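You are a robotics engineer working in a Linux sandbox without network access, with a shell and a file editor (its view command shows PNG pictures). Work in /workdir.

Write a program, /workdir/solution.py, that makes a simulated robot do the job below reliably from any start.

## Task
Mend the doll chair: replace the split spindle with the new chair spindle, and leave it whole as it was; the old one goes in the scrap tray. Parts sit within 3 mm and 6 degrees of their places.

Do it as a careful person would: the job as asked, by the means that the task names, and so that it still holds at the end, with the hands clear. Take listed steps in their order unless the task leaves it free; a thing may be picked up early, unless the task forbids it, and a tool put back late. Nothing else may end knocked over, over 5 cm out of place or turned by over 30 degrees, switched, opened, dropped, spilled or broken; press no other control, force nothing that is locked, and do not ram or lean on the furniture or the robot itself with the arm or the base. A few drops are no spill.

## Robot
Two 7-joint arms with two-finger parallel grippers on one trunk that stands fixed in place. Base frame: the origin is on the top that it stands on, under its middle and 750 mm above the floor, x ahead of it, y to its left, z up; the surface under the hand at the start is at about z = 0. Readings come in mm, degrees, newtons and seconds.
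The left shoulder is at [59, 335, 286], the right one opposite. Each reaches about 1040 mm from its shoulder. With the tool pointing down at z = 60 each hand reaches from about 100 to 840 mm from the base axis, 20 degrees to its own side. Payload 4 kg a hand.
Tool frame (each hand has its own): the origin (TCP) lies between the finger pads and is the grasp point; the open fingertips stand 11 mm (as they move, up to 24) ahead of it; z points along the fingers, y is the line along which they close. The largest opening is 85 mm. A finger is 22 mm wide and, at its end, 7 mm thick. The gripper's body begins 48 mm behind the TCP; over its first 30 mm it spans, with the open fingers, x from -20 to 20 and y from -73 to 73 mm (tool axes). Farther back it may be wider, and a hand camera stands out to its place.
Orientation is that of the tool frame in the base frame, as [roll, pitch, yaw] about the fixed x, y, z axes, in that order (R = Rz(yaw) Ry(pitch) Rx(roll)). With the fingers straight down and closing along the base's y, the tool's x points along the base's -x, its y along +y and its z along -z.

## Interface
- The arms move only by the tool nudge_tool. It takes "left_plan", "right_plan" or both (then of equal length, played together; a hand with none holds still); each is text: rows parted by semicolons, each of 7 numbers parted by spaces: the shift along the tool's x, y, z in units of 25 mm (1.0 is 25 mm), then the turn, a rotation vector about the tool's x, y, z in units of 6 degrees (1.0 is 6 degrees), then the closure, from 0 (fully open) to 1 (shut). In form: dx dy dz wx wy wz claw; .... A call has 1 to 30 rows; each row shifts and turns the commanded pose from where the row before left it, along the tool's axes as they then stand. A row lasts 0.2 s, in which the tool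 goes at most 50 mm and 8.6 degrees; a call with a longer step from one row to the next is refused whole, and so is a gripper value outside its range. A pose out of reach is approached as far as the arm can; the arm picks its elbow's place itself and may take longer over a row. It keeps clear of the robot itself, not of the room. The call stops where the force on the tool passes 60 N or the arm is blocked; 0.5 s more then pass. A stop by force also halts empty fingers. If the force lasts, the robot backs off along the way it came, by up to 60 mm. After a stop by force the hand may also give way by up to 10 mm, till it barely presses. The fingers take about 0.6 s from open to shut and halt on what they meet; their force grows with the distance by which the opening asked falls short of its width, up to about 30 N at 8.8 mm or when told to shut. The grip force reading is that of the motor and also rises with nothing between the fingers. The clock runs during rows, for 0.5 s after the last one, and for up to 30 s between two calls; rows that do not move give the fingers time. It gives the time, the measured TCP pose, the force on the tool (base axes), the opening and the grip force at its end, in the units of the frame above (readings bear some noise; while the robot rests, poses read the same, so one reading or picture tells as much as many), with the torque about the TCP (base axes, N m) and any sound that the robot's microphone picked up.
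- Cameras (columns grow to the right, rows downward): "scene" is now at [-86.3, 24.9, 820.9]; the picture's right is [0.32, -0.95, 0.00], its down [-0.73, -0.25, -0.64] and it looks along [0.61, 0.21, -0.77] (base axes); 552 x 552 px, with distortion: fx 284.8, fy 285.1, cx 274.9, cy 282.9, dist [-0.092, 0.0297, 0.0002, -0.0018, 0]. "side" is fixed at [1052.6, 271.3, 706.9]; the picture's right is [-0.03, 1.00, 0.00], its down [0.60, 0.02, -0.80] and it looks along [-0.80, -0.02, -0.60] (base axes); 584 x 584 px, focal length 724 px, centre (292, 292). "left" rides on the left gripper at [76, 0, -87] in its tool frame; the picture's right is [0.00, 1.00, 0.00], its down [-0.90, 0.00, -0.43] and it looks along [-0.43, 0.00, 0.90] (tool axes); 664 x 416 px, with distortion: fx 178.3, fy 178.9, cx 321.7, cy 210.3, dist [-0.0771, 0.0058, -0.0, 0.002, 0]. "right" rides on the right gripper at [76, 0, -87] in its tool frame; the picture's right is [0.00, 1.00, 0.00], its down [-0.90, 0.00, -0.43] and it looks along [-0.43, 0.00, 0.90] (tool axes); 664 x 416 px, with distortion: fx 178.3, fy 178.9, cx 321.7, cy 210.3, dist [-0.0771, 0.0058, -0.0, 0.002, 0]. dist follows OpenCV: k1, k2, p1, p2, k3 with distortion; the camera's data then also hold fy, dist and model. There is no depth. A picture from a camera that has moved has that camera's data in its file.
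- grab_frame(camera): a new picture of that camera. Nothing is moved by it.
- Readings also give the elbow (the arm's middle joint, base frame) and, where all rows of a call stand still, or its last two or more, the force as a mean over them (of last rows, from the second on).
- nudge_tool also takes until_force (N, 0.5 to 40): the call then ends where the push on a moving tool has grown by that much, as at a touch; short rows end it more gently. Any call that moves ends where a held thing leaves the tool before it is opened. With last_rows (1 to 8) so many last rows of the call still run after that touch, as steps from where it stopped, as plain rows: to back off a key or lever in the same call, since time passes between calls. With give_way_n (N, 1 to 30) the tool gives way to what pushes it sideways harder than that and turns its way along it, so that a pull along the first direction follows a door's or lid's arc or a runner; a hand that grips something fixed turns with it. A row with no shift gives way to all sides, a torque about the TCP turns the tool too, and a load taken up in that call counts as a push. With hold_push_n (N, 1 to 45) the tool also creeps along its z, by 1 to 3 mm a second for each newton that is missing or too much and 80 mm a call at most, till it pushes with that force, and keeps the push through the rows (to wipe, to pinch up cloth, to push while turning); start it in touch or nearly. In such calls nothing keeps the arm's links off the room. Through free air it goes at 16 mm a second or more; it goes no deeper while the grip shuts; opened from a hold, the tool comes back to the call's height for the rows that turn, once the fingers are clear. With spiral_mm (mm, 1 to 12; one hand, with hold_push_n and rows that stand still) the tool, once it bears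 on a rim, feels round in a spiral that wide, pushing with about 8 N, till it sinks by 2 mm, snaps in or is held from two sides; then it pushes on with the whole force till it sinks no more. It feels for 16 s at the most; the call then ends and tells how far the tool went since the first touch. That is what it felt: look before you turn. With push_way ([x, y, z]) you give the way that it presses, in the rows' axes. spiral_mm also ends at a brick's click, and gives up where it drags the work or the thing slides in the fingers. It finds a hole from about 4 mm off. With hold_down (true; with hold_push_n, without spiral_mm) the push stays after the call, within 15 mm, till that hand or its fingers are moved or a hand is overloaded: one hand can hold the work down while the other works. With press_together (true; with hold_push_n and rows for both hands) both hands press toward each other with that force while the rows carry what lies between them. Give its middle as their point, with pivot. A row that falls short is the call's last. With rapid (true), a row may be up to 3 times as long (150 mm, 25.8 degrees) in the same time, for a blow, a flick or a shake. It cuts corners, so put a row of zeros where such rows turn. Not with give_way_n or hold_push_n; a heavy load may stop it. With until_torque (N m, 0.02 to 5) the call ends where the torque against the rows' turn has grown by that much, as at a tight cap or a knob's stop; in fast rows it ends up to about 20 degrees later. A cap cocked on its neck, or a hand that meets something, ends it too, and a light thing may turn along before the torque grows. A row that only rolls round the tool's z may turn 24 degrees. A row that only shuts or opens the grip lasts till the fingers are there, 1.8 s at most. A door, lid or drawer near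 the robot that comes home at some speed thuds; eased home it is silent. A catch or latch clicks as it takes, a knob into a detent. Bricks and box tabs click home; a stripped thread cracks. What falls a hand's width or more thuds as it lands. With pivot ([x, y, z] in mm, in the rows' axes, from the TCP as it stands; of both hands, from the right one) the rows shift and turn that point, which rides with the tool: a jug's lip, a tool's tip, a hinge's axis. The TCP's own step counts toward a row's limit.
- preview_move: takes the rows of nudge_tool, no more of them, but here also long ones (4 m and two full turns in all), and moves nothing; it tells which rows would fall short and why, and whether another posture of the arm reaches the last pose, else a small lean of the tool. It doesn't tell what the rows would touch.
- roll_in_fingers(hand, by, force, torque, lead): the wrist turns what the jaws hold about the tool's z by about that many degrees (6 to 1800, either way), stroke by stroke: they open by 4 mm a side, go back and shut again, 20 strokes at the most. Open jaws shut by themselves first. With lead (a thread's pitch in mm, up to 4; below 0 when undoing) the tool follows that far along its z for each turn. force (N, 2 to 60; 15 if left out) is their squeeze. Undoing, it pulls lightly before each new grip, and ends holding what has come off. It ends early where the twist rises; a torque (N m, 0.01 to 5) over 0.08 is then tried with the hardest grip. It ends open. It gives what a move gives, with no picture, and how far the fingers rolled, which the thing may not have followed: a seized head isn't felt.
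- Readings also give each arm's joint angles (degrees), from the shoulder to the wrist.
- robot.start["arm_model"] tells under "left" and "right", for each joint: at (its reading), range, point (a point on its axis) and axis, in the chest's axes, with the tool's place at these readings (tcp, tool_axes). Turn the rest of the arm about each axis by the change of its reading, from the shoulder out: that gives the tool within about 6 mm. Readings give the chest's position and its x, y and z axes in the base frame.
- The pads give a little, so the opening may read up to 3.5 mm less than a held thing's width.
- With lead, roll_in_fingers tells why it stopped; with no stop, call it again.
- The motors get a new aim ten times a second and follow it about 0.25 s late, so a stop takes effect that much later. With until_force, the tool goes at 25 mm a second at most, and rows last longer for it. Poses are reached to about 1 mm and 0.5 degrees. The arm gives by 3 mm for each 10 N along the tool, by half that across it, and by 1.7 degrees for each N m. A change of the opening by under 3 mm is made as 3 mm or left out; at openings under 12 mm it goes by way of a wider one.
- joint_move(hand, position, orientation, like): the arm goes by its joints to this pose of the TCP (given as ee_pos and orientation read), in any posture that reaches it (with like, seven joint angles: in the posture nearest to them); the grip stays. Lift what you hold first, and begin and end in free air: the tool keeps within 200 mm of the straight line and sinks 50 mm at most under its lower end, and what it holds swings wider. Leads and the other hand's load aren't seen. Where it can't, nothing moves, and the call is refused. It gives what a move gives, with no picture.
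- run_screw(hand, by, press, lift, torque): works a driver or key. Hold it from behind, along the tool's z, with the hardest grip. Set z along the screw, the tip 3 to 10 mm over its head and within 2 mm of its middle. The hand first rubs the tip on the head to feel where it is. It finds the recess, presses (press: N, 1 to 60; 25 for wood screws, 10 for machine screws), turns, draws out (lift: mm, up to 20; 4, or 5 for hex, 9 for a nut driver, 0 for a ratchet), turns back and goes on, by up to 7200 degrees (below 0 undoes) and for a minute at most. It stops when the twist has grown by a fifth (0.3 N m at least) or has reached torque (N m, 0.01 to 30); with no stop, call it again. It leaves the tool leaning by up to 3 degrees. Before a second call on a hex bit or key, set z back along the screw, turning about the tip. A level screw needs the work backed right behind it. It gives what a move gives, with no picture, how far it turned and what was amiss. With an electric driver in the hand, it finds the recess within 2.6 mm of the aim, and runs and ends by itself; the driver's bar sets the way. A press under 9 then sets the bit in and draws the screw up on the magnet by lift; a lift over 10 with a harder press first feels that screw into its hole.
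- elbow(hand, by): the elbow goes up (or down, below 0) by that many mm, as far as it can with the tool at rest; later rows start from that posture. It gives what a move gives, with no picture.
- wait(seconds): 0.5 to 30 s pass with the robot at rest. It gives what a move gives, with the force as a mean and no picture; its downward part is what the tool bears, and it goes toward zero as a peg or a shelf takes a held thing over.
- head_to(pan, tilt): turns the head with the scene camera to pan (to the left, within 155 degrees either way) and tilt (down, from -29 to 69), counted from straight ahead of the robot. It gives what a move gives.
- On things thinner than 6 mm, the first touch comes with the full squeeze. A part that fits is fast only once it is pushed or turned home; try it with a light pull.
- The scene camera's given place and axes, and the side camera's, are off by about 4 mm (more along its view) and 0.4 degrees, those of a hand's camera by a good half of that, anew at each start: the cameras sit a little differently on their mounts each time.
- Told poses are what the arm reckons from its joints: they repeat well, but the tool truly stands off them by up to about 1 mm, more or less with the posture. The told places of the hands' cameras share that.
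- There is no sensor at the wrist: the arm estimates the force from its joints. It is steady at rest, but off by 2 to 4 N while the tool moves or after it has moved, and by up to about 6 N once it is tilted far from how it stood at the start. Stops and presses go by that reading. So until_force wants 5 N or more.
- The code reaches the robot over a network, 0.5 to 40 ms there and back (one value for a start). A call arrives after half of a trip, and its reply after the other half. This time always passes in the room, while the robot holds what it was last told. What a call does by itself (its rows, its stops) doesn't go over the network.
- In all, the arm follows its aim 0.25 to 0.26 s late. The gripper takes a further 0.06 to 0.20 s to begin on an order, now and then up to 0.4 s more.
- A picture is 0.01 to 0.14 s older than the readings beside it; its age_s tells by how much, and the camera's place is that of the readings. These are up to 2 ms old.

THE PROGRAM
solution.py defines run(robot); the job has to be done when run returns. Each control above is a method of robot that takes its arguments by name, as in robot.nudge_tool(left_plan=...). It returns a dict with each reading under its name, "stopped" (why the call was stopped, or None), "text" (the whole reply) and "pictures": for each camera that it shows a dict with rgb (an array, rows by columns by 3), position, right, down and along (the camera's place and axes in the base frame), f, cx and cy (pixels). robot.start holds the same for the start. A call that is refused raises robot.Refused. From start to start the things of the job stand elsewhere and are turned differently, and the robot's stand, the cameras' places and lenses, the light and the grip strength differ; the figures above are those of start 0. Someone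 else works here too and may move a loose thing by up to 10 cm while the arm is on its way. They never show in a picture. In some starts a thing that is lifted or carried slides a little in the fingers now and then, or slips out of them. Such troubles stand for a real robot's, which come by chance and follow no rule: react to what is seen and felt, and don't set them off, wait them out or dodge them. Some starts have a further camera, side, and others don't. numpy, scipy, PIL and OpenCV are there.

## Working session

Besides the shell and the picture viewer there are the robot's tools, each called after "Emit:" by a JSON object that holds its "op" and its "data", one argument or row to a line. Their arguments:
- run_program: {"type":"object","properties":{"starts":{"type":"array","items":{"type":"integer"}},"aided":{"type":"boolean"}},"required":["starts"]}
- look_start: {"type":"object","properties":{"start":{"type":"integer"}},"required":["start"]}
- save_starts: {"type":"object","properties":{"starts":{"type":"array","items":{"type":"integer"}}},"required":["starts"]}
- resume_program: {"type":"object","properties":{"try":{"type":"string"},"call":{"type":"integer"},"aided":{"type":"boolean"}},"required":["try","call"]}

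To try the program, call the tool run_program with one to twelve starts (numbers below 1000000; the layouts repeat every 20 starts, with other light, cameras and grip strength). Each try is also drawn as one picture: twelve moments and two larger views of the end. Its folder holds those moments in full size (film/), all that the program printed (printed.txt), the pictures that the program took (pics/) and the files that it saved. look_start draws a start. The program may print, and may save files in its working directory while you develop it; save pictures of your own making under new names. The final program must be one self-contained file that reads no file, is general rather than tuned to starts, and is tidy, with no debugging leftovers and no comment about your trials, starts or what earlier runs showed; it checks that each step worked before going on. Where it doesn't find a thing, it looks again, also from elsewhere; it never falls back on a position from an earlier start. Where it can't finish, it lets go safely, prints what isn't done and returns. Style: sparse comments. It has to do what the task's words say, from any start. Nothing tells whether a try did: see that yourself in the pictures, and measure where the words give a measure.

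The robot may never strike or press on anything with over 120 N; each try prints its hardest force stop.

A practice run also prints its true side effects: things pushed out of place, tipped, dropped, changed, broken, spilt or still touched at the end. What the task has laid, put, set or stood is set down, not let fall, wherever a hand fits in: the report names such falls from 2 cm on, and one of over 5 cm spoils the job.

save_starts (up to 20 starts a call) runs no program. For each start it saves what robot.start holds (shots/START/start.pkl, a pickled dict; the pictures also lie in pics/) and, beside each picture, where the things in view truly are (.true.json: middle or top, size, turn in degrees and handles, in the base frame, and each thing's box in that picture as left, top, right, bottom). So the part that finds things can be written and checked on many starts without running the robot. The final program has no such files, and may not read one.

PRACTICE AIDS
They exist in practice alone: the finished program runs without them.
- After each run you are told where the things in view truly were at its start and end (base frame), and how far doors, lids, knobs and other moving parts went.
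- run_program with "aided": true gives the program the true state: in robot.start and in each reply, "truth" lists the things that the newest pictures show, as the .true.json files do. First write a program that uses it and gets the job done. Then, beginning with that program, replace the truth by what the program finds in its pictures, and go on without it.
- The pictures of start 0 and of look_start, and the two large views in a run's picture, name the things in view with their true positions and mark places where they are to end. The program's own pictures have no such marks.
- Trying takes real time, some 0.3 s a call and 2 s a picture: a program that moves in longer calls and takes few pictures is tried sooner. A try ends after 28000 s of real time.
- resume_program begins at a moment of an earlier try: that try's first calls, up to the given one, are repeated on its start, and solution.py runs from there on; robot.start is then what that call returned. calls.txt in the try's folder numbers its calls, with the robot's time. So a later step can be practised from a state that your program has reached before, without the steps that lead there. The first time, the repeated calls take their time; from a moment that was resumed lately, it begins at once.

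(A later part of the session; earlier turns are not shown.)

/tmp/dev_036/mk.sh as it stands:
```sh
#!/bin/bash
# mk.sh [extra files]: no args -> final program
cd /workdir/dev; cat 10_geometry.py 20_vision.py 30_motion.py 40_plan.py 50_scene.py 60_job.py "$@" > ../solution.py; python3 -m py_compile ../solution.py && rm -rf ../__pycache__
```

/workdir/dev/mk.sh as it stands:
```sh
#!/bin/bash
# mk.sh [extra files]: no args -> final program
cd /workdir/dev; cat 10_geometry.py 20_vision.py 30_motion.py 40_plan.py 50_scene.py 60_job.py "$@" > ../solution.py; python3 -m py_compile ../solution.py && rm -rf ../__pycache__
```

View /workdir/runs/037_start101/film.png

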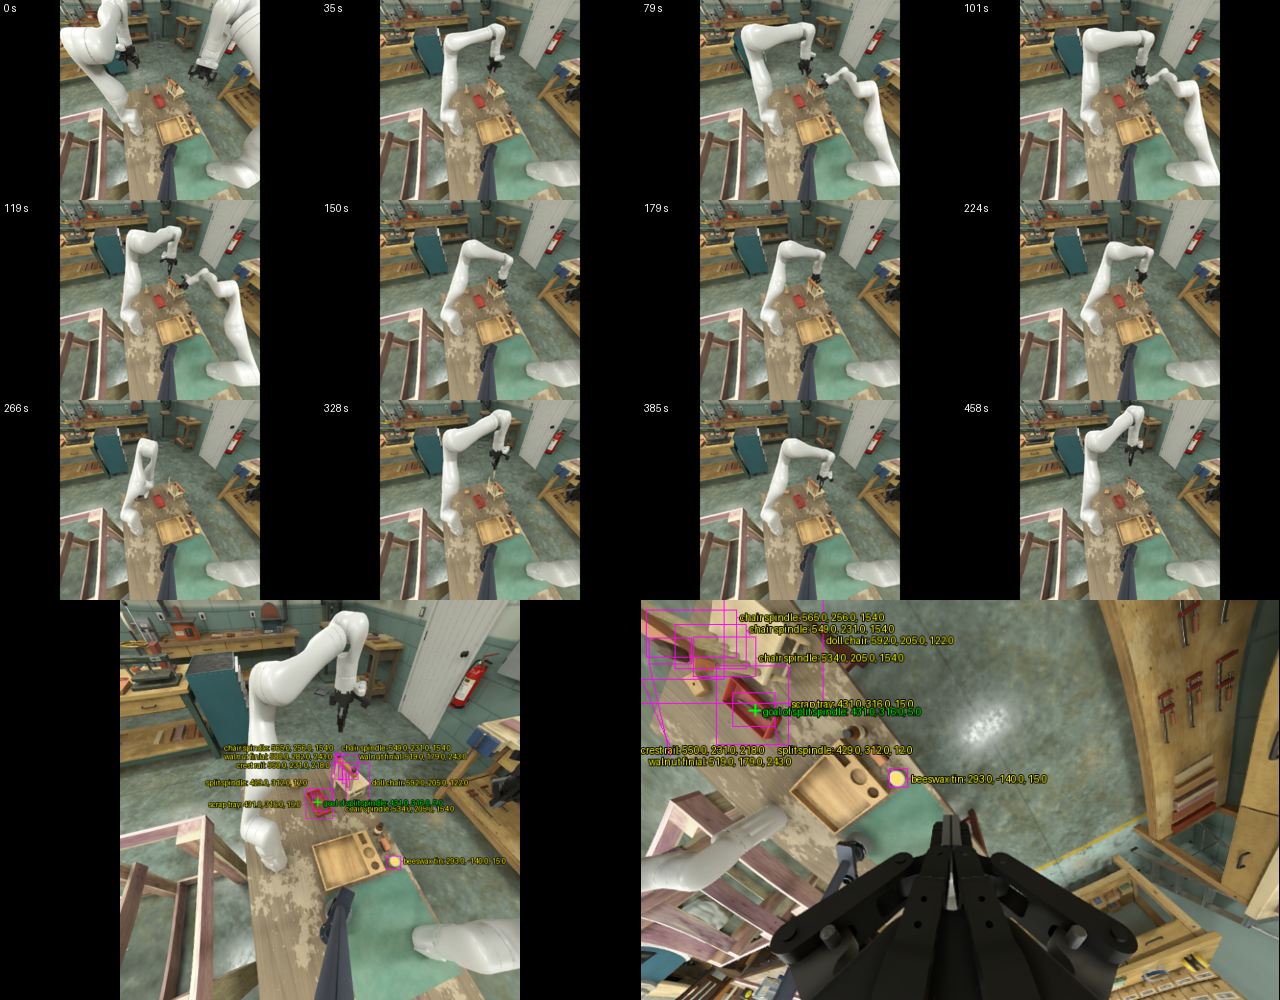

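```bash
cd /workdir/dev && cat 10_geometry.py 30_motion.py
```

```text
"""Mend the doll chair: swap its split spindle for the new one and put it together again.

The left hand does the work and measures with its camera; the right hand holds the chair
down while the snap-fit finials are pulled off. Lengths are in mm, angles in degrees.
"""
import contextlib
import functools
import itertools
import re
from dataclasses import dataclass

import cv2
import numpy as np
from scipy.spatial.distance import cdist
from scipy.spatial.transform import Rotation

UP = np.array([0.0, 0.0, 1.0])


def spin(axis, degrees):
    return Rotation.from_euler(axis, degrees, degrees=True).as_matrix()


def wrap(degrees, period=360.0):
    return (degrees + period / 2) % period - period / 2


def bearing(vector):
    return float(np.degrees(np.arctan2(vector[1], vector[0])))


def flat(degrees):
    return np.array([np.cos(np.radians(degrees)), np.sin(np.radians(degrees)), 0.0])


def norm(vectors):
    return np.linalg.norm(vectors, axis=-1)


def angle(first, second):
    return float(np.degrees(np.arctan2(norm(np.cross(first, second)), first @ second)))


class Pose:
    """A rigid frame. pose @ other chains frames, pose(points) maps points out of it."""

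    def __init__(self, p=(0, 0, 0), R=None):
        self.p = np.array(p, float)
        self.R = np.eye(3) if R is None else np.array(R, float)

    def __matmul__(self, other):
        return Pose(self(other.p), self.R @ other.R)

    def __call__(self, points):
        return np.asarray(points, float) @ self.R.T + self.p

    def inv(self):
        return Pose(-self.p @ self.R, self.R.T)

    def moved(self, shift):
        return Pose(self.p + shift, self.R)

    def stepped(self, six):
        """Shifted and turned in its own axes."""
        return self @ Pose(six[:3], Rotation.from_rotvec(six[3:], degrees=True).as_matrix())

    def gap(self, other):
        """Distance and angle to another frame."""
        turn = Rotation.from_matrix(self.R.T @ other.R).magnitude()
        return float(norm(self.p - other.p)), float(np.degrees(turn))

    @property
    def yaw(self):
        return bearing(self.R[:, 0])

    @property
    def lean(self):
        return angle(self.R[:, 2], UP * np.sign(self.R[2, 2] + 1e-9))


def upright(x, y, z=0.0, yaw=0.0):
    return Pose([x, y, z], spin("z", yaw))


def chain(start, end, radius):
    """Spheres (x, y, z, radius) along a line."""
    count = int(norm(np.subtract(end, start)) / radius) + 2
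    return np.c_[np.linspace(start, end, count), np.full(count, radius)]


def placed(pose, balls):
    return np.c_[pose(balls[:, :3]), balls[:, 3]]


def clearance(balls, others):
    """How far a set of spheres, or each of a stack of sets, keeps from others."""
    gaps = (cdist(balls[..., :3].reshape(-1, 3), others[:, :3]) - others[:, 3]).min(1)
    return np.min(gaps.reshape(balls.shape[:-1]) - balls[..., 3], -1)


class Shape:
    """A solid of stacked rings: round ones (z, radius) or square ones (z, half x, half y)."""

    def __init__(self, colour, rings, wall=0.0):
        self.colour, self.wall = colour, wall
        self.rings = rings = np.array(rings, float)
        self.round = rings.shape[1] == 2
        if self.round:
            outline = np.array([flat(a)[:2] for a in range(0, 360, 15)])
        else:
            outline = np.array([[1, 1], [-1, 1], [-1, -1], [1, -1]])
        self.half = np.r_[np.broadcast_to(rings[:, 1:].max(0), 2), np.abs(rings[:, 0]).max()]
        grid = np.array([np.c_[outline * ring[1:], np.full(len(outline), ring[0])] for ring in rings])
        ahead = np.roll(grid, -1, 1)
        sides = np.cross(ahead[:-1] - grid[:-1], grid[1:] - grid[:-1])
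        cap = np.broadcast_to(UP, (1, len(outline), 3))
        faces = np.concatenate([-cap, sides, cap])

        def joined(around, along):
            return np.concatenate([around.reshape(-1, 3), along.reshape(-1, 3)])

        self.starts, self.ends = joined(grid, grid[:-1]), joined(ahead, grid[1:])
        self.faces = joined(faces[:-1], sides), joined(faces[1:], np.roll(sides, 1, 1))

    def distance(self, points, hollow=True):
        """About how far points are from the surface; below 0 inside."""
        x, y, z = np.moveaxis(points, -1, 0)
        wide, long = (np.interp(z, self.rings[:, 0], self.rings[:, k]) for k in (1, -1))
        sides = [np.hypot(x, y) - wide] if self.round else [np.abs(x) - wide, np.abs(y) - long]
        over = np.stack([*sides, np.abs(z) - self.half[2]], -1)
        distance = norm(np.maximum(over, 0)) + np.minimum(over.max(-1), 0)
        if self.wall and hollow:
            return np.maximum(distance, np.minimum(-np.maximum(*sides), z + self.half[2]) - self.wall)
        return distance

    def balls(self):
        """Spheres along the longest axis."""
        radius = self.half.min() * (1 if self.round else 1.5)
        end = np.eye(3)[np.argmax(self.half)] * (self.half.max() - radius / 2)
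        return chain(-end, end, radius)

    def outline(self, eye, spacing):
        """Points on the silhouette seen from eye, their tangents and outward directions."""
        ray = eye - self.starts
        first, second = (np.sum(normal * ray, 1) > 0 for normal in self.faces)
        edges = np.flatnonzero(first != second)
        spans = (self.ends - self.starts)[edges]
        seen = np.cumsum(norm(np.cross(spans, ray[edges])) / norm(ray[edges]) ** 2)
        marks = np.arange(spacing / 2, seen[-1], spacing)
        where = np.interp(marks, np.r_[0, seen], np.arange(len(seen) + 1))
        index = where.astype(int)
        outward = sum(f[edges] / norm(f[edges])[:, None] for f in self.faces)
        points = self.starts[edges][index] + (where - index)[:, None] * spans[index]
        return points, (spans / norm(spans)[:, None])[index], outward[index]


def mirrored(rings):
    return [(-z, *size) for z, *size in reversed(rings)] + list(rings)


SPINDLE_RINGS = mirrored([(8, 7), (39, 4.7), (45, 6), (51, 6), (51.1, 3.6), (56, 3.6), (63, 1.7)])
SPINDLE = Shape("maple", SPINDLE_RINGS)
SPLIT = Shape("split", SPINDLE_RINGS)
FINIAL = Shape("walnut", [(-11.5, 9), (-10, 10.4), (4.2, 10.5), (11.5, 5)])
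RAIL = Shape("cherry", mirrored([(13, 78, 10)]))
SEAT = Shape("maple", mirrored([(5.5, 78, 70), (7.5, 76, 68)]))
POST = Shape("maple", [(-70, 8), (-38, 9.5), (32, 8), (32.1, 4.5), (66, 4.5), (70, 2.5)])
LEGS = Shape("maple", mirrored([(44, 78, 70)]))
TRAY = Shape("red", mirrored([(13.5, 42.5, 82.5), (15, 41, 81)]), wall=5)
HOLDER = Shape("oak", mirrored([(8.5, 26, 26), (10, 24.5, 24.5)]))
HOLDER_TOP = Shape("oak", mirrored([(0.2, 25.4, 25.4)]))
BOTTLE = [(Shape("amber", mirrored([(8, 17)])), upright(0, 0, 8)),
          (Shape("maple", mirrored([(14, 17.5)])), upright(0, 0, 30)),
          (Shape("amber", [(-14, 17), (0, 17), (14, 8)]), upright(0, 0, 58)),
          (Shape("black", mirrored([(8, 10.5)])), upright(0, 0, 81))]


class Thing:
    """Shapes fixed to one frame, which may ride on another thing or in a hand."""

    def __init__(self, name, *pieces):
        self.name = name
        self.pieces = [piece if isinstance(piece, tuple) else (piece, Pose()) for piece in pieces]
        self.shape = self.pieces[0][0]
        self.carrier, self.local, self.lost, self.doubtful = None, Pose(), True, False
        self.likely, self.sure = 0.2, 0.28  # the support that shows it where expected, and at a new place

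    @property
    def pose(self):
        return self.carrier.pose @ self.local if self.carrier else self.local

    def put(self, pose, carrier=None):
        self.carrier, self.local = carrier, carrier.pose.inv() @ pose if carrier else pose

    def rides(self, other):
        return self is other or (isinstance(self.carrier, Thing) and self.carrier.rides(other))

    def bodies(self):
        return [(shape, self.pose @ place) for shape, place in self.pieces]

    def variants(self, pose):
        return [pose]


SHOULDERS = {"left": np.array([59.0, 335.0, 286.0]), "right": np.array([59.0, -335.0, 286.0])}
UPPER_ARM, FOREARM, HAND, WIDEST, MOST_ROLL = 420.0, 314.0, 310.0, 85.3, 155.0
CLUTTER = 110.0  # ways keep above this where they can, for whatever else stands on the table


class Trouble(Exception):
    """A step went wrong; the job goes on from what is seen next."""


class Bump(Trouble):
    """An arm ran into something."""
    weight = 5


class NotFound(Trouble):
    """A whole search was in vain."""
    weight = 4


class NoWay(Trouble):
    """An arm can't get somewhere, and has not tried to."""


def aimed(heading, tilt=0.0, roll=0.0):
    """Tool axes whose fingers lean by tilt toward heading; roll 0 has the camera on that side."""
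    return spin("z", heading) @ spin("y", 180 - tilt) @ spin("z", 180 + roll)


def backed(tool, distance):
    return tool @ Pose(-distance * UP)


@functools.cache
def hand_balls(opening):
    """Spheres, in tool axes, round the hand from its wrist to just short of the fingertips."""
    balls = [chain([0, 0, -95], [0, 0, -135], 41), chain([0, 0, -170], [0, 0, -HAND], 50),
             chain([0, -25, -68], [0, 25, -68], 22), chain([45, 0, -112], [82, 0, -98], 23),
             chain([50, -25, -160], [50, 25, -160], 30)]
    for side in (-1, 1):
        root = [0, side * (opening / 2 + 12), fingertip(opening) - 45]
        balls += [chain([0, side * (opening / 2 + 3), fingertip(opening) - 25], root, 12),
                  chain(root, [0, side * (54 + opening / 12), -62], 14),
                  chain([-45, side * 7, -91], [-45, side * 7, -111], 13)]
    return np.vstack(balls)


def finger_ends(opening):
    """Points on the edges of both fingers' ends, as spheres of no size."""
    return np.array([[x, side * (opening / 2 + y), fingertip(opening) - back, 0] for x in (-11, 0, 11)
                     for side in (-1, 1) for y, back in ((0, 0), (7, 0), (0, 12), (10, 12))])


def cheapest_way(tolls, first, last):
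    """The cells of a grid from first to last that cost least, or None."""
    steps = {step: np.hypot(*step) for step in itertools.product((-1, 0, 1), repeat=2) if any(step)}
    tolls = np.pad(tolls, 1, constant_values=np.inf)
    costs, way = np.full(tolls.shape, np.inf), [np.add(first, 1)]
    costs[tuple(np.add(last, 1))] = 0
    for _ in range(2 * sum(tolls.shape)):
        costs = np.min([costs] + [np.roll(costs, step, (0, 1)) + tolls * far for step, far in steps.items()], 0)
    if np.isinf(costs[tuple(way[0])]):
        return None
    while costs[here := tuple(way[-1])]:
        way.append(way[-1] + min(steps, key=lambda step: costs[tuple(way[-1] + step)] + tolls[here] * steps[step]))
    return [tuple(cell - 1) for cell in way]


class Arm:
    def __init__(self, robot, side, readings):
        self.robot, self.side, self.readings = robot, side, readings
        self.shoulder = SHOULDERS[side]
        self.aim, self.claw, self.heard = self.pose, 0.0, []

    @property
    def pose(self):
        turn = Rotation.from_euler("xyz", self.readings[self.side + "_orientation"], degrees=True)
        return Pose(self.readings[self.side + "_ee_pos"], turn.as_matrix())

    @property
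    def opening(self):
        return self.readings[self.side + "_grip_width"]

    @property
    def force(self):
        return np.array(self.readings[self.side + "_force"])

    @property
    def wound_up(self):
        """Whether the elbow has drifted far from its highest place."""
        return norm(self.joints(self.pose)[0] - self.readings[self.side + "_elbow"]) > 230

    def heading(self, point):
        return bearing(point - self.shoulder)

    def joints(self, pose):
        """Elbow and wrist for a tool pose, taking the elbow at its highest."""
        wrist = pose(-HAND * UP)
        span = norm(wrist - self.shoulder)
        way = (wrist - self.shoulder) / span
        along = min((UPPER_ARM ** 2 - FOREARM ** 2 + span ** 2) / (2 * span), UPPER_ARM)
        rise = (UP - way[2] * way) / np.sqrt(1 - way[2] ** 2)
        return self.shoulder + along * way + np.sqrt(UPPER_ARM ** 2 - along ** 2) * rise, wrist

    def posture(self, pose):
        """The seven joint angles that go with joints()."""
        elbow, wrist = self.joints(pose)
        heading = self.heading(wrist)
        upper, fore = (bearing([link[2], link @ flat(heading)]) for link in (elbow - self.shoulder, wrist - elbow))
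        hand = (spin("z", heading) @ spin("y", fore)).T @ pose.R @ spin("z", 180)
        fifth = wrap(bearing(hand[:, 2]), 180)
        hand = spin("z", -fifth) @ hand
        sixth, seventh = bearing(hand[[2, 0], 2]), bearing(hand[1, [1, 0]])
        mirror = np.sign(self.shoulder[1])
        return [-heading * mirror, upper, 0.0, fore - upper, fifth * mirror, sixth, seventh * mirror]

    def roll(self, pose):
        """About the last joint's angle, which cannot pass 180."""
        x, y, _ = flat(self.heading(pose(-HAND * UP)) + 90) @ pose.R
        return bearing([-y, -x])

    def slack(self, pose):
        """How far a pose is inside the arm's range; a degree counts as a millimetre."""
        elbow, wrist = self.joints(pose)
        span = wrist - self.shoulder
        bend = np.degrees(np.arccos(np.clip(pose.R[:, 2] @ (wrist - elbow) / FOREARM, -1, 1)))
        return min(725 - norm(span), norm(span) - 255, norm(span[:2]) - 110, 115 - bend,
                   MOST_ROLL - abs(self.roll(pose)))

    def within_reach(self, pose, heights):
        """The pose with those axes, at one of those heights, that is nearest and in easy reach."""
        outward = flat(self.heading(pose(-HAND * UP)))
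        spots = [Pose([*(pose.p + shift * outward)[:2], z], pose.R) for z in heights for shift in range(-300, 301, 20)]
        return max(spots, key=lambda spot: 10 * min(self.slack(spot), 8) + min(self.slack(spot), 30)
                   - norm((spot.p - pose.p)[:2]) / 5 + spot.p[2] / 2)

    def balls(self, pose=None, opening=None):
        """Spheres round the whole arm, as it stands or as it would for a tool pose."""
        elbow, wrist = self.joints(pose or self.pose)
        if pose is None:
            pose, opening, elbow = self.pose, self.opening, self.readings[self.side + "_elbow"]
        return np.vstack([placed(pose, hand_balls(round(opening))), chain(wrist, elbow, 52),
                          chain(elbow, self.shoulder, 58),
                          chain(self.shoulder, self.shoulder * [1, 1, 0], 58)])

    def route(self, start, goal, stride=40.0, turn=8.4):
        """Poses along the straight line, rolling the way round that the last joint allows."""
        rolled = self.roll(start)
        if abs(rolled) > MOST_ROLL:
            last_joint = self.readings[self.side + "_joint angles"][6] * np.sign(self.shoulder[1])
            rolled += 360 * round((last_joint - rolled) / 360)
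        axis = np.cross(start.R[:, 2], goal.R[:, 2])
        swing = axis / (norm(axis) + 1e-12) * angle(start.R[:, 2], goal.R[:, 2])
        twist = bearing(((Rotation.from_rotvec(swing, degrees=True).as_matrix() @ start.R).T @ goal.R)[:, 0])
        if abs(twist) > 10:
            twist += 360 * round((self.roll(goal) - rolled - twist) / 360)
        count = int(max(norm(goal.p - start.p) / stride, np.hypot(norm(swing), twist) / turn)) + 1
        shares = np.linspace(0, 1, count + 1)[:, None]
        swings, twists = (Rotation.from_rotvec(shares * way, degrees=True).as_matrix() for way in (swing, twist * UP))
        return list(map(Pose, start.p + shares * (goal.p - start.p), swings @ start.R @ twists))

    def plan(self, poses):
        rows = []
        for here, there in itertools.pairwise(poses):
            step = here.inv() @ there
            turn = Rotation.from_matrix(step.R).as_rotvec(degrees=True)
            rows.append(" ".join(f"{value:.4f}" for value in (*step.p / 25, *turn / 6, self.claw)))
        return {self.side + "_plan": ";".join(rows)}

    def can_pass(self, *stops):
        poses = [self.aim]
        for stop in stops:
            poses += self.route(poses[-1], stop, 100, 25)[1:]
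        return "fall short" not in self.robot.preview_move(**self.plan(poses[:31]))["text"]

    def play(self, poses, **options):
        """Run through the poses. Tells whether the arm was stopped on the way."""
        for first in range(0, len(poses) - 1, 30):
            if self.note(self.robot.nudge_tool(**self.plan(poses[first:first + 31]), **options), bool(options)):
                return True
        self.aim = poses[-1]
        return False

    def note(self, reply, feeling=False):
        """Take in a move's reply. Tells whether it ended at a touch."""
        self.readings.update(reply)
        self.heard += re.findall(r"\b(?:pop|snap)\b", "".join(re.findall(r"heard:.*", reply["text"])))
        if not reply["stopped"] and "as far as the arm can" not in reply["text"]:
            return False
        self.aim = self.pose
        if not reply["stopped"]:
            raise Trouble(f"the {self.side} arm does not reach that far")
        if "left the tool" in reply["text"]:
            raise Trouble(f"the {self.side} hand lost its hold")
        if not feeling:
            raise Bump(f"the {self.side} arm was stopped")
        return True

    def relax(self):
        """Count the next rows from where the hand is, if that is not where it was told to be."""
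        distance, turn = self.aim.gap(self.pose)
        if distance > 1.5 or turn > 0.6:
            self.aim = self.pose

    def move(self, goal, stride=40.0):
        """Go through free air."""
        self.relax()
        self.strain(goal, stride)

    def strain(self, goal, stride):
        """Shift the aim, even though the hand may be held back."""
        self.play(self.route(self.aim, goal, stride))

    def travel(self, goal, room, cargo):
        """Go to goal along the straight line, at heights that are clear and within reach."""
        self.relax()
        start, body = self.aim, np.vstack([hand_balls(round(self.opening)), cargo])
        if max(start.gap(goal)) < 8:
            return self.move(goal, 20.0)
        low, high = sorted([start.p[2], goal.p[2]])
        levels = np.r_[np.linspace(low, high, int((high - low) / 15) + 2), np.arange(high + 15, 500, 15)]
        line = self.route(start.moved(-start.p[2] * UP), goal.moved(-goal.p[2] * UP), 15)
        poses = [[pose.moved(level * UP) for level in levels] for pose in line]
        balls = np.array([[placed(pose, body) for pose in column] for column in poses])
        free = np.array([room(column) for column in balls])
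        slack = np.array([[self.slack(pose) for pose in column] for column in poses])
        ends = [(column, np.argmin(np.abs(levels - pose.p[2]))) for column, pose in ((0, start), (len(line) - 1, goal))]
        tolls = 1 + np.maximum(5 - free / 5, 0) ** 2 + np.maximum(2 - slack / 5, 0) ** 2
        tolls += 10 * (np.min(balls[..., 2] - balls[..., 3], -1) < CLUTTER)
        for margin in free - 2, slack + 6:
            tolls[margin < min(0, *(margin[end] - 1 for end in ends))] = np.inf
        way = cheapest_way(tolls, *ends)
        if way is None:
            raise NoWay(f"the {self.side} hand has no free way")
        rows = [start]
        for count, cell in enumerate(way[1:], 1):
            if count % 2 == 0 or free[cell] < 30 or cell == way[-1]:
                rows += self.route(rows[-1], poses[cell[0]][cell[1]], np.clip(free[cell], 8, 45))[1:]
        self.play(rows)

    def swing(self, goal):
        """Go by the joints, which keeps the shoulder from winding up as the tool's lean changes."""
        orientation = Rotation.from_matrix(goal.R).as_euler("xyz", degrees=True)
        with contextlib.suppress(self.robot.Refused):
            self.note(self.robot.joint_move(hand=self.side, position=goal.p.tolist(), orientation=orientation.tolist(),
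                                            like=np.array(self.posture(goal)).tolist()))
            self.aim = goal

    def settle(self, goal, within=0.5):
        """Go there and make up for the joints' friction."""
        self.move(goal, 20.0)
        for _ in range(3):
            distance, turn = self.pose.gap(goal)
            if distance < within and turn < 0.3:
                break
            self.aim = self.pose
            self.move(goal)

    def feel(self, goal, force, stride):
        """Go toward goal till something is met. Tells whether it was."""
        return self.play(self.route(self.aim, goal, stride), until_force=force)

    def grip(self, opening):
        claw = float(np.clip(1 - opening / WIDEST, 0, 1))
        if claw != self.claw:
            self.claw = claw
            self.play([self.aim] * 2)
```

```bash
cd /workdir/dev && cat 20_vision.py
```

```text
MIX = np.array([[1, -1.45, 0.45], [0, 1, -1], [1 / 3, 1 / 3, 1 / 3]])
COLOURS = {  # against the table, logarithmic: redness and yellowness, their spreads, range of lightness
    "maple": ([-0.03, 0.05], [0.03, 0.09], [0.2, 1.0]),
    "split": ([0.03, 0.0], [0.05, 0.08], [-0.7, -0.15]),
    "split, lying": ([0.015, -0.005], [0.04, 0.07], [-0.25, 0.15]),
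    "walnut": ([0.1, 0.07], [0.055, 0.1], [-1.1, -0.25]),
    "cherry": ([0.17, 0.12], [0.045, 0.08], [-0.3, 0.3]),
    "oak": ([0.02, 0.16], [0.03, 0.05], [0.0, 0.45]),
    "amber": ([0.16, 0.24], [0.06, 0.1], [-1.1, -0.45]),
    "black": ([-0.02, -0.13], [0.03, 0.06], [-0.9, -0.2]),
    "table": ([0.0, 0.0], [0.03, 0.05], [-0.3, 0.2]),
    "red": ([0.65, -0.02], [0.2, 0.12], [-1.0, 0.0]),
}


def colour_of(shape, pose):
    return "split, lying" if shape is SPLIT and pose.lean > 45 else shape.colour


def lattice(middle, reach, step):
    line = np.arange(-(reach // step), reach // step + 1) * step
    return np.stack(np.meshgrid(middle[0] + line, middle[1] + line, [0.0]), -1)[:, :, 0]


def fingertip(opening):
    """How far the fingertips stand ahead of the TCP."""
    return float(np.interp(opening, [0, 21, 43, 65, 85], [24.4, 24.0, 22.0, 17.5, 11.0]))


def in_gripper(points, opening):
    """Which points, in tool axes, lie in the fingers, their links or the gripper's body."""
    x, y, z = np.abs(points[..., 0]), np.abs(points[..., 1]), points[..., 2]
    tip, gap = fingertip(opening), opening / 2
    pads = (z < tip + 2) & (x < 13) & (y > gap - 0.5) & (y < gap + 10 + 0.4 * (tip - z))
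    links = (z < tip - 30) & (x < 21) & (y < 78) & (y > np.interp(z, [-48, tip - 30], [5, gap]))
    body = ((z < -46) & (x < 22) & (y < 75)) | ((z < -70) & (np.hypot(x, y) < 42))
    return (z > -150) & (pads | links | body)


class View:
    """One picture with its camera, and what of the robot stands in its way."""

    def __init__(self, picture, grip=None, balls=(), mount=None):
        self.rgb = picture["rgb"].astype(np.float32) + 12
        axes = np.column_stack([picture["right"], picture["down"], picture["along"]])
        self.told = Pose(picture["position"], Rotation.from_matrix(axes).as_matrix())
        self.camera = self.told @ (mount or Pose())
        self.focal = np.array([picture["f"], picture.get("fy", picture["f"])])
        self.centre = np.array([picture["cx"], picture["cy"]]) - 0.5
        self.dist = picture.get("dist", np.zeros(5))
        self.grip, self.balls = grip, np.reshape(balls, (-1, 4))
        self.tone = np.log(cv2.GaussianBlur(self.rgb, (0, 0), 0.6))
        self.ceiling = np.percentile(self.tone, 99.9, (0, 1))
        self.table = None

    def balance(self, table, bodies):
        """Take the table's colour as the reference, given what it was before, if known."""
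        spots = lattice(self.camera(300 * UP), 200 if table is None else 400, 12).reshape(-1, 3)
        tones = self.sample(self.tone, self.project(spots[self.sees(spots, bodies)]))
        if table is not None:
            tones = tones[norm((tones - table) @ MIX[:2].T * [2, 1]) < 0.08]
        self.table = np.linalg.solve(MIX, np.median(tones @ MIX.T, 0)) if len(tones) > 30 else table

    def likeness(self, pixels, colour):
        """How like a colour the pixels are. A channel near saturation may truly be higher."""
        hue, spread, lightness = COLOURS[colour]
        tones = self.sample(self.tone, pixels)
        ideal = self.table + np.linalg.solve(MIX, [*hue, 0])
        room = np.interp(tones - self.ceiling, [-0.3, -0.12, -0.02], [0, 0.08, 0.5])
        misses = (np.clip(ideal + (tones - ideal)[..., 2:], tones, tones + room) - ideal) @ MIX.T
        misses[..., 2] -= np.clip(misses[..., 2], *lightness)
        return np.exp(-norm(misses / [*spread, 0.14]) ** 2 / 4)

    def match(self, points, colour):
        return self.likeness(self.project(points), colour)

    def project(self, points):
        local = self.camera.inv()(points)
        x, y = np.moveaxis(local[..., :2] / np.maximum(local[..., 2:], 1.0), -1, 0)
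        k1, k2, p1, p2, k3 = self.dist
        r = np.minimum(x * x + y * y, 8.0)
        scale = 1 + r * (k1 + r * (k2 + r * k3))
        bent = [x * scale + 2 * p1 * x * y + p2 * (r + 2 * x * x),
                y * scale + 2 * p2 * x * y + p1 * (r + 2 * y * y)]
        return np.stack(bent, -1) * self.focal + self.centre

    @staticmethod
    def sample(image, pixels):
        grid = np.resize(pixels, (pixels.size // 512 + 1, 256, 2)).astype(np.float32)
        found = cv2.remap(image, grid, None, cv2.INTER_LINEAR, borderMode=cv2.BORDER_REPLICATE)
        return found.reshape(-1, 3)[:pixels.size // 2].reshape(*pixels.shape[:-1], 3)

    def sees(self, points, bodies=(), margin=-0.25):
        """Which points are in the picture, with neither the robot nor one of bodies before them."""
        pixels = self.project(points)
        seen = np.all((pixels > 3) & (pixels < np.array(self.rgb.shape[1::-1]) - 4), -1)
        rays = points - self.camera.p
        depth = norm(rays)
        rays = rays / depth[:, None]
        seen &= rays @ self.camera.R[:, 2] > 0.4
        for *centre, radius in self.balls:
            reach = centre - self.camera.p
            nearest = np.clip(rays @ reach, 0, depth)
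            seen &= norm(nearest[:, None] * rays - reach) > radius
        if self.grip:
            tool, opening = self.grip
            some = np.flatnonzero(seen & (pixels[:, 1] > self.centre[1]))
            steps = np.minimum(np.arange(30.0, 175.0, 5.0), depth[some, None])
            path = tool.inv()(self.camera.p + steps[..., None] * rays[some, None])
            seen[some] = ~in_gripper(path, opening).any(1)
        for shape, pose in bodies:
            reach = pose.p - self.camera.p
            some = np.flatnonzero(seen & (norm(np.cross(rays, reach)) < norm(shape.half) + margin + 1))
            steps = (rays[some] @ reach)[:, None] + np.linspace(-1, 1, 64) * norm(shape.half)
            steps = np.minimum(steps, depth[some, None] - 1)
            path = pose.inv()(self.camera.p + steps[..., None] * rays[some, None])
            seen[some] = shape.distance(path).min(1, initial=np.inf) > margin
        return seen

    def outline(self, bodies, index):
        """A body's visible silhouette: its points and their outward normals in the picture."""
        shape, pose = bodies[index]
        local, tangents, outward = shape.outline(pose.inv()(self.camera.p), 1.5 / self.focal[0])
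        points = pose(local)
        pixels = self.project(points)
        along = self.project(pose(local + 0.1 * tangents)) - pixels
        normals = along[:, ::-1] * [1, -1] / (norm(along)[:, None] + 1e-9)
        away = self.project(pose(local + 0.1 * outward)) - pixels
        normals *= np.sign(np.sum(normals * away, 1))[:, None]
        seen = self.sees(points, bodies)
        return points[seen], normals[seen]

    def shaded(self, points):
        """Which points lie between the fingers, where it is too dark to tell colours."""
        tool, opening = self.grip
        x, y, z = tool.inv()(points).T
        return (np.abs(x) < 25) & (np.abs(y) < opening / 2 + 2) & (z < fingertip(opening) - 8)

    def edges(self, points, normals, colour, reach):
        """How many pixels along each normal a body of that colour ends, and how sure that is."""
        pixels = self.project(points)
        steps = np.arange(-reach - 1.5, reach + 1.6, 0.5)
        lines = pixels[:, None] + steps[:, None] * normals[:, None]
        beside = 0.8 * normals[:, None, ::-1] * [1, -1]
        profile = sum(self.sample(self.rgb, lines + k * beside) for k in (-1, 0, 1)) / 3
        profile = profile / np.exp(self.table) @ MIX.T * [3, 1, 1]
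        rise = norm(profile[:, 3:] + profile[:, 2:-1] - profile[:, 1:-2] - profile[:, :-3]) / 2
        rise = (rise[:, 1:] + rise[:, :-1]) / 2
        before, at, after = rise[:, :-2], rise[:, 1:-1], rise[:, 2:]
        like = self.likeness(lines, colour)
        inner, outer = like[:, :-6], like[:, 6:]
        sure = ((at >= before) & (at > after)) * at ** 2 / (at ** 2 + 0.07 ** 2)
        sure *= np.maximum((0.15 + 0.85 * inner) * np.clip(0.6 + inner - outer, 0.1, 1),
                           0.6 * self.shaded(points)[:, None])
        shifts = steps[3:-3] + 0.25 * (after - before) / np.maximum(2 * at - before - after, 1e-6)
        best = np.arange(len(pixels)), np.argmax(sure * np.exp(-(steps[3:-3] / reach) ** 2), 1)
        return np.clip(shifts[best], -reach, reach), sure[best]

    def pulls(self, points, normals):
        """Pixels gained along each normal for a millimetre along each base axis."""
        here = self.project(points)
        return np.stack([np.sum((self.project(points + axis / 10) - here) * normals, 1) * 10
                         for axis in np.eye(3)], 1)


class Change:
    """Two pictures from one place, which match a colour only where they differ for no known reason."""

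    def __init__(self, new, old, old_bodies, moved):
        self.new, self.old, self.old_bodies, self.moved = new, old, old_bodies, moved

    def sees(self, points, bodies):
        return (self.new.sees(points, bodies) & self.old.sees(points, self.old_bodies)
                & self.new.sees(points, self.moved, margin=5))

    def match(self, points, colour):
        new, old = (view.sample(view.tone, view.project(points)) - view.table for view in (self.new, self.old))
        change = norm((new - old) @ MIX.T * [3, 1, 1]) ** 2
        for shape, pose in self.moved:
            change *= np.clip(shape.distance(pose.inv()(points)) / 20, 0, 1) ** 2  # its shadow
        return change / (change + 0.15 ** 2) * (0.4 + 0.6 * self.new.match(points, colour))


def sliding(pose, spread):
    """The six spreads of a thing that may slide and turn on a level top."""
    return np.r_[np.hypot(*pose.R[:2]) * spread, np.abs(pose.R[2]) * spread / 2]


def levers(frame, points, pulls):
    return np.c_[pulls @ frame.R, np.radians(np.cross(points - frame.p, pulls)) @ frame.R]


def evidence(view, things, chosen, reach):
    """For each chosen thing's shapes: outline points, their normals, the edges' offsets and weights."""
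    owners = [thing for thing in things for _ in thing.pieces]
    bodies = [body for thing in things for body in thing.bodies()]
    for index, owner in enumerate(owners):
        if any(owner.rides(thing) for thing in chosen):
            points, normals = view.outline(bodies, index)
            if len(points):
                yield owner, points, normals, *view.edges(points, normals, colour_of(*bodies[index]), reach)


def fit(views, things, free, reaches=(3, 2, 1.5), mount_spread=np.zeros(6)):
    """Move the free things (each with its six spreads) and the camera's mount onto the edges seen.

    Blur makes an outline look a little wider or narrower, which is solved for as well.
    """
    spread = np.concatenate([*free.values(), mount_spread, np.full(len(free), 0.3)])
    total, kept = np.zeros(len(spread)), 6 * len(free) + 6
    for reach in reaches:
        rows, misses, weights = [], [], []
        for view in views:
            for owner, points, normals, shifts, sure in evidence(view, things, free, reach):
                pulls = view.pulls(points, normals)
                rows.append(np.hstack([*(levers(thing.pose, points, pulls) * owner.rides(thing) for thing in free),
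                                       -levers(view.camera, points, pulls),
                                       np.tile([owner is thing for thing in free], (len(points), 1))]))
                misses.append(shifts)
                weights.append(sure)
        if not rows:
            return
        rows, misses, weights = np.vstack(rows) * spread, np.concatenate(misses), np.concatenate(weights)
        step = np.zeros(len(spread))
        for scale in np.geomspace(reach, 0.3 + reach / 8, 6):
            trust = weights / (1 + ((misses - rows @ step) / scale) ** 2) ** 2
            step = np.linalg.solve(rows.T @ (trust[:, None] * rows) + np.eye(len(spread)),
                                   rows.T @ (trust * misses) - total)
        total[:kept] += step[:kept]
        *moves, remount = (step * spread)[:kept].reshape(-1, 6)
        for thing, move in zip(free, moves):
            thing.local = thing.local.stepped(move)
        for view in views:
            view.camera = view.camera.stepped(remount)


def support(views, things, thing):
    """How well the pictures bear out a thing's outline, from 0 to 1, on its worst side."""
    weights, ways = [np.zeros(0)], [np.zeros((0, 2))]
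    for view in views:
        for _, points, normals, shifts, sure in evidence(view, things, [thing], 1.5):
            weights.append(sure * np.exp(-shifts ** 2 / 1.5))
            ways.append(view.pulls(points, normals)[:, :2])
    weights, ways = np.concatenate(weights), np.vstack(ways)
    facing = (ways @ np.array([flat(a)[:2] for a in range(0, 180, 15)]).T / norm(ways)[:, None]) ** 4
    mean = weights.sum() / (len(weights) + 6)
    return float(np.min((weights @ facing + 6 * mean) / (facing.sum(0) + 6)))


def sweep(views, bodies, others, middle, reach, step, count):
    """The likeliest places for bodies that keep their heights and turn about z, each with its contrast."""
    grid = lattice(middle, reach, step)
    size = max(norm(pose.p[:2]) + norm(shape.half) for shape, pose in bodies) + 10
    patch = lattice([0, 0], size, step)
    cuts = [(shape, pose, colour_of(shape, pose), round(pose(along * UP)[2], 1)) for shape, pose in bodies
            for along in ((-40, 0, 40) if 45 < pose.lean < 85 else [0])]
    layers = {}
    for colour, height in {cut[2:] for cut in cuts}:
        spots = (grid + height * UP).reshape(-1, 3)
        total, seen = np.zeros(len(spots)), np.zeros(len(spots))
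        for view in views:
            some = view.sees(spots, others)
            total[some] += view.match(spots[some], colour)
            seen += some
        layers[colour, height] = (total / (seen + 0.2)).reshape(grid.shape[:2]).astype(np.float32)
    scores, yaws = [], np.arange(0, 360, np.clip(np.degrees(1.5 * step / size), 4, 15))
    for yaw in yaws:
        kernels, weights = dict.fromkeys(layers, 0.0), []
        for shape, pose, colour, height in cuts:
            local = (upright(0, 0, 0, yaw) @ pose).inv()(patch + height * UP)
            distance = shape.distance(local, hollow=False)
            core, rim = distance < 0, (distance > 3) & (distance < 10)
            weights.append(np.sqrt(core.sum()))
            kernels[colour, height] += weights[-1] * (core / core.sum() - 0.7 * rim / rim.sum())
        scores.append(sum(cv2.filter2D(layers[key], -1, kernel) for key, kernel in kernels.items()) / sum(weights))
    scores, found = np.array(scores), []
    for _ in range(count):
        turn, row, column = np.unravel_index(np.argmax(scores), scores.shape)
        found.append((scores[turn, row, column], upright(*grid[row, column, :2], 0, yaws[turn])))
        scores[:, norm(grid - grid[row, column]) < 15] = -np.inf
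    return found
```

```bash
cd /workdir/dev && ./mk.sh && mkdir -p old4 && cp [1-6]0_*.py old4/ && wc -l ../solution.py && grep -nE "open\(|pickle|truth|log\(\*|import os|DROP" ../solution.py; python3 -m pyflakes ../solution.py 2>&1 | head; md5sum ../solution.py
```

```text
1607 ../solution.py
python3.13: No module named pyflakes
a2cc5a0a6daecc9e4a11601cb219ed01  ../solution.py
```

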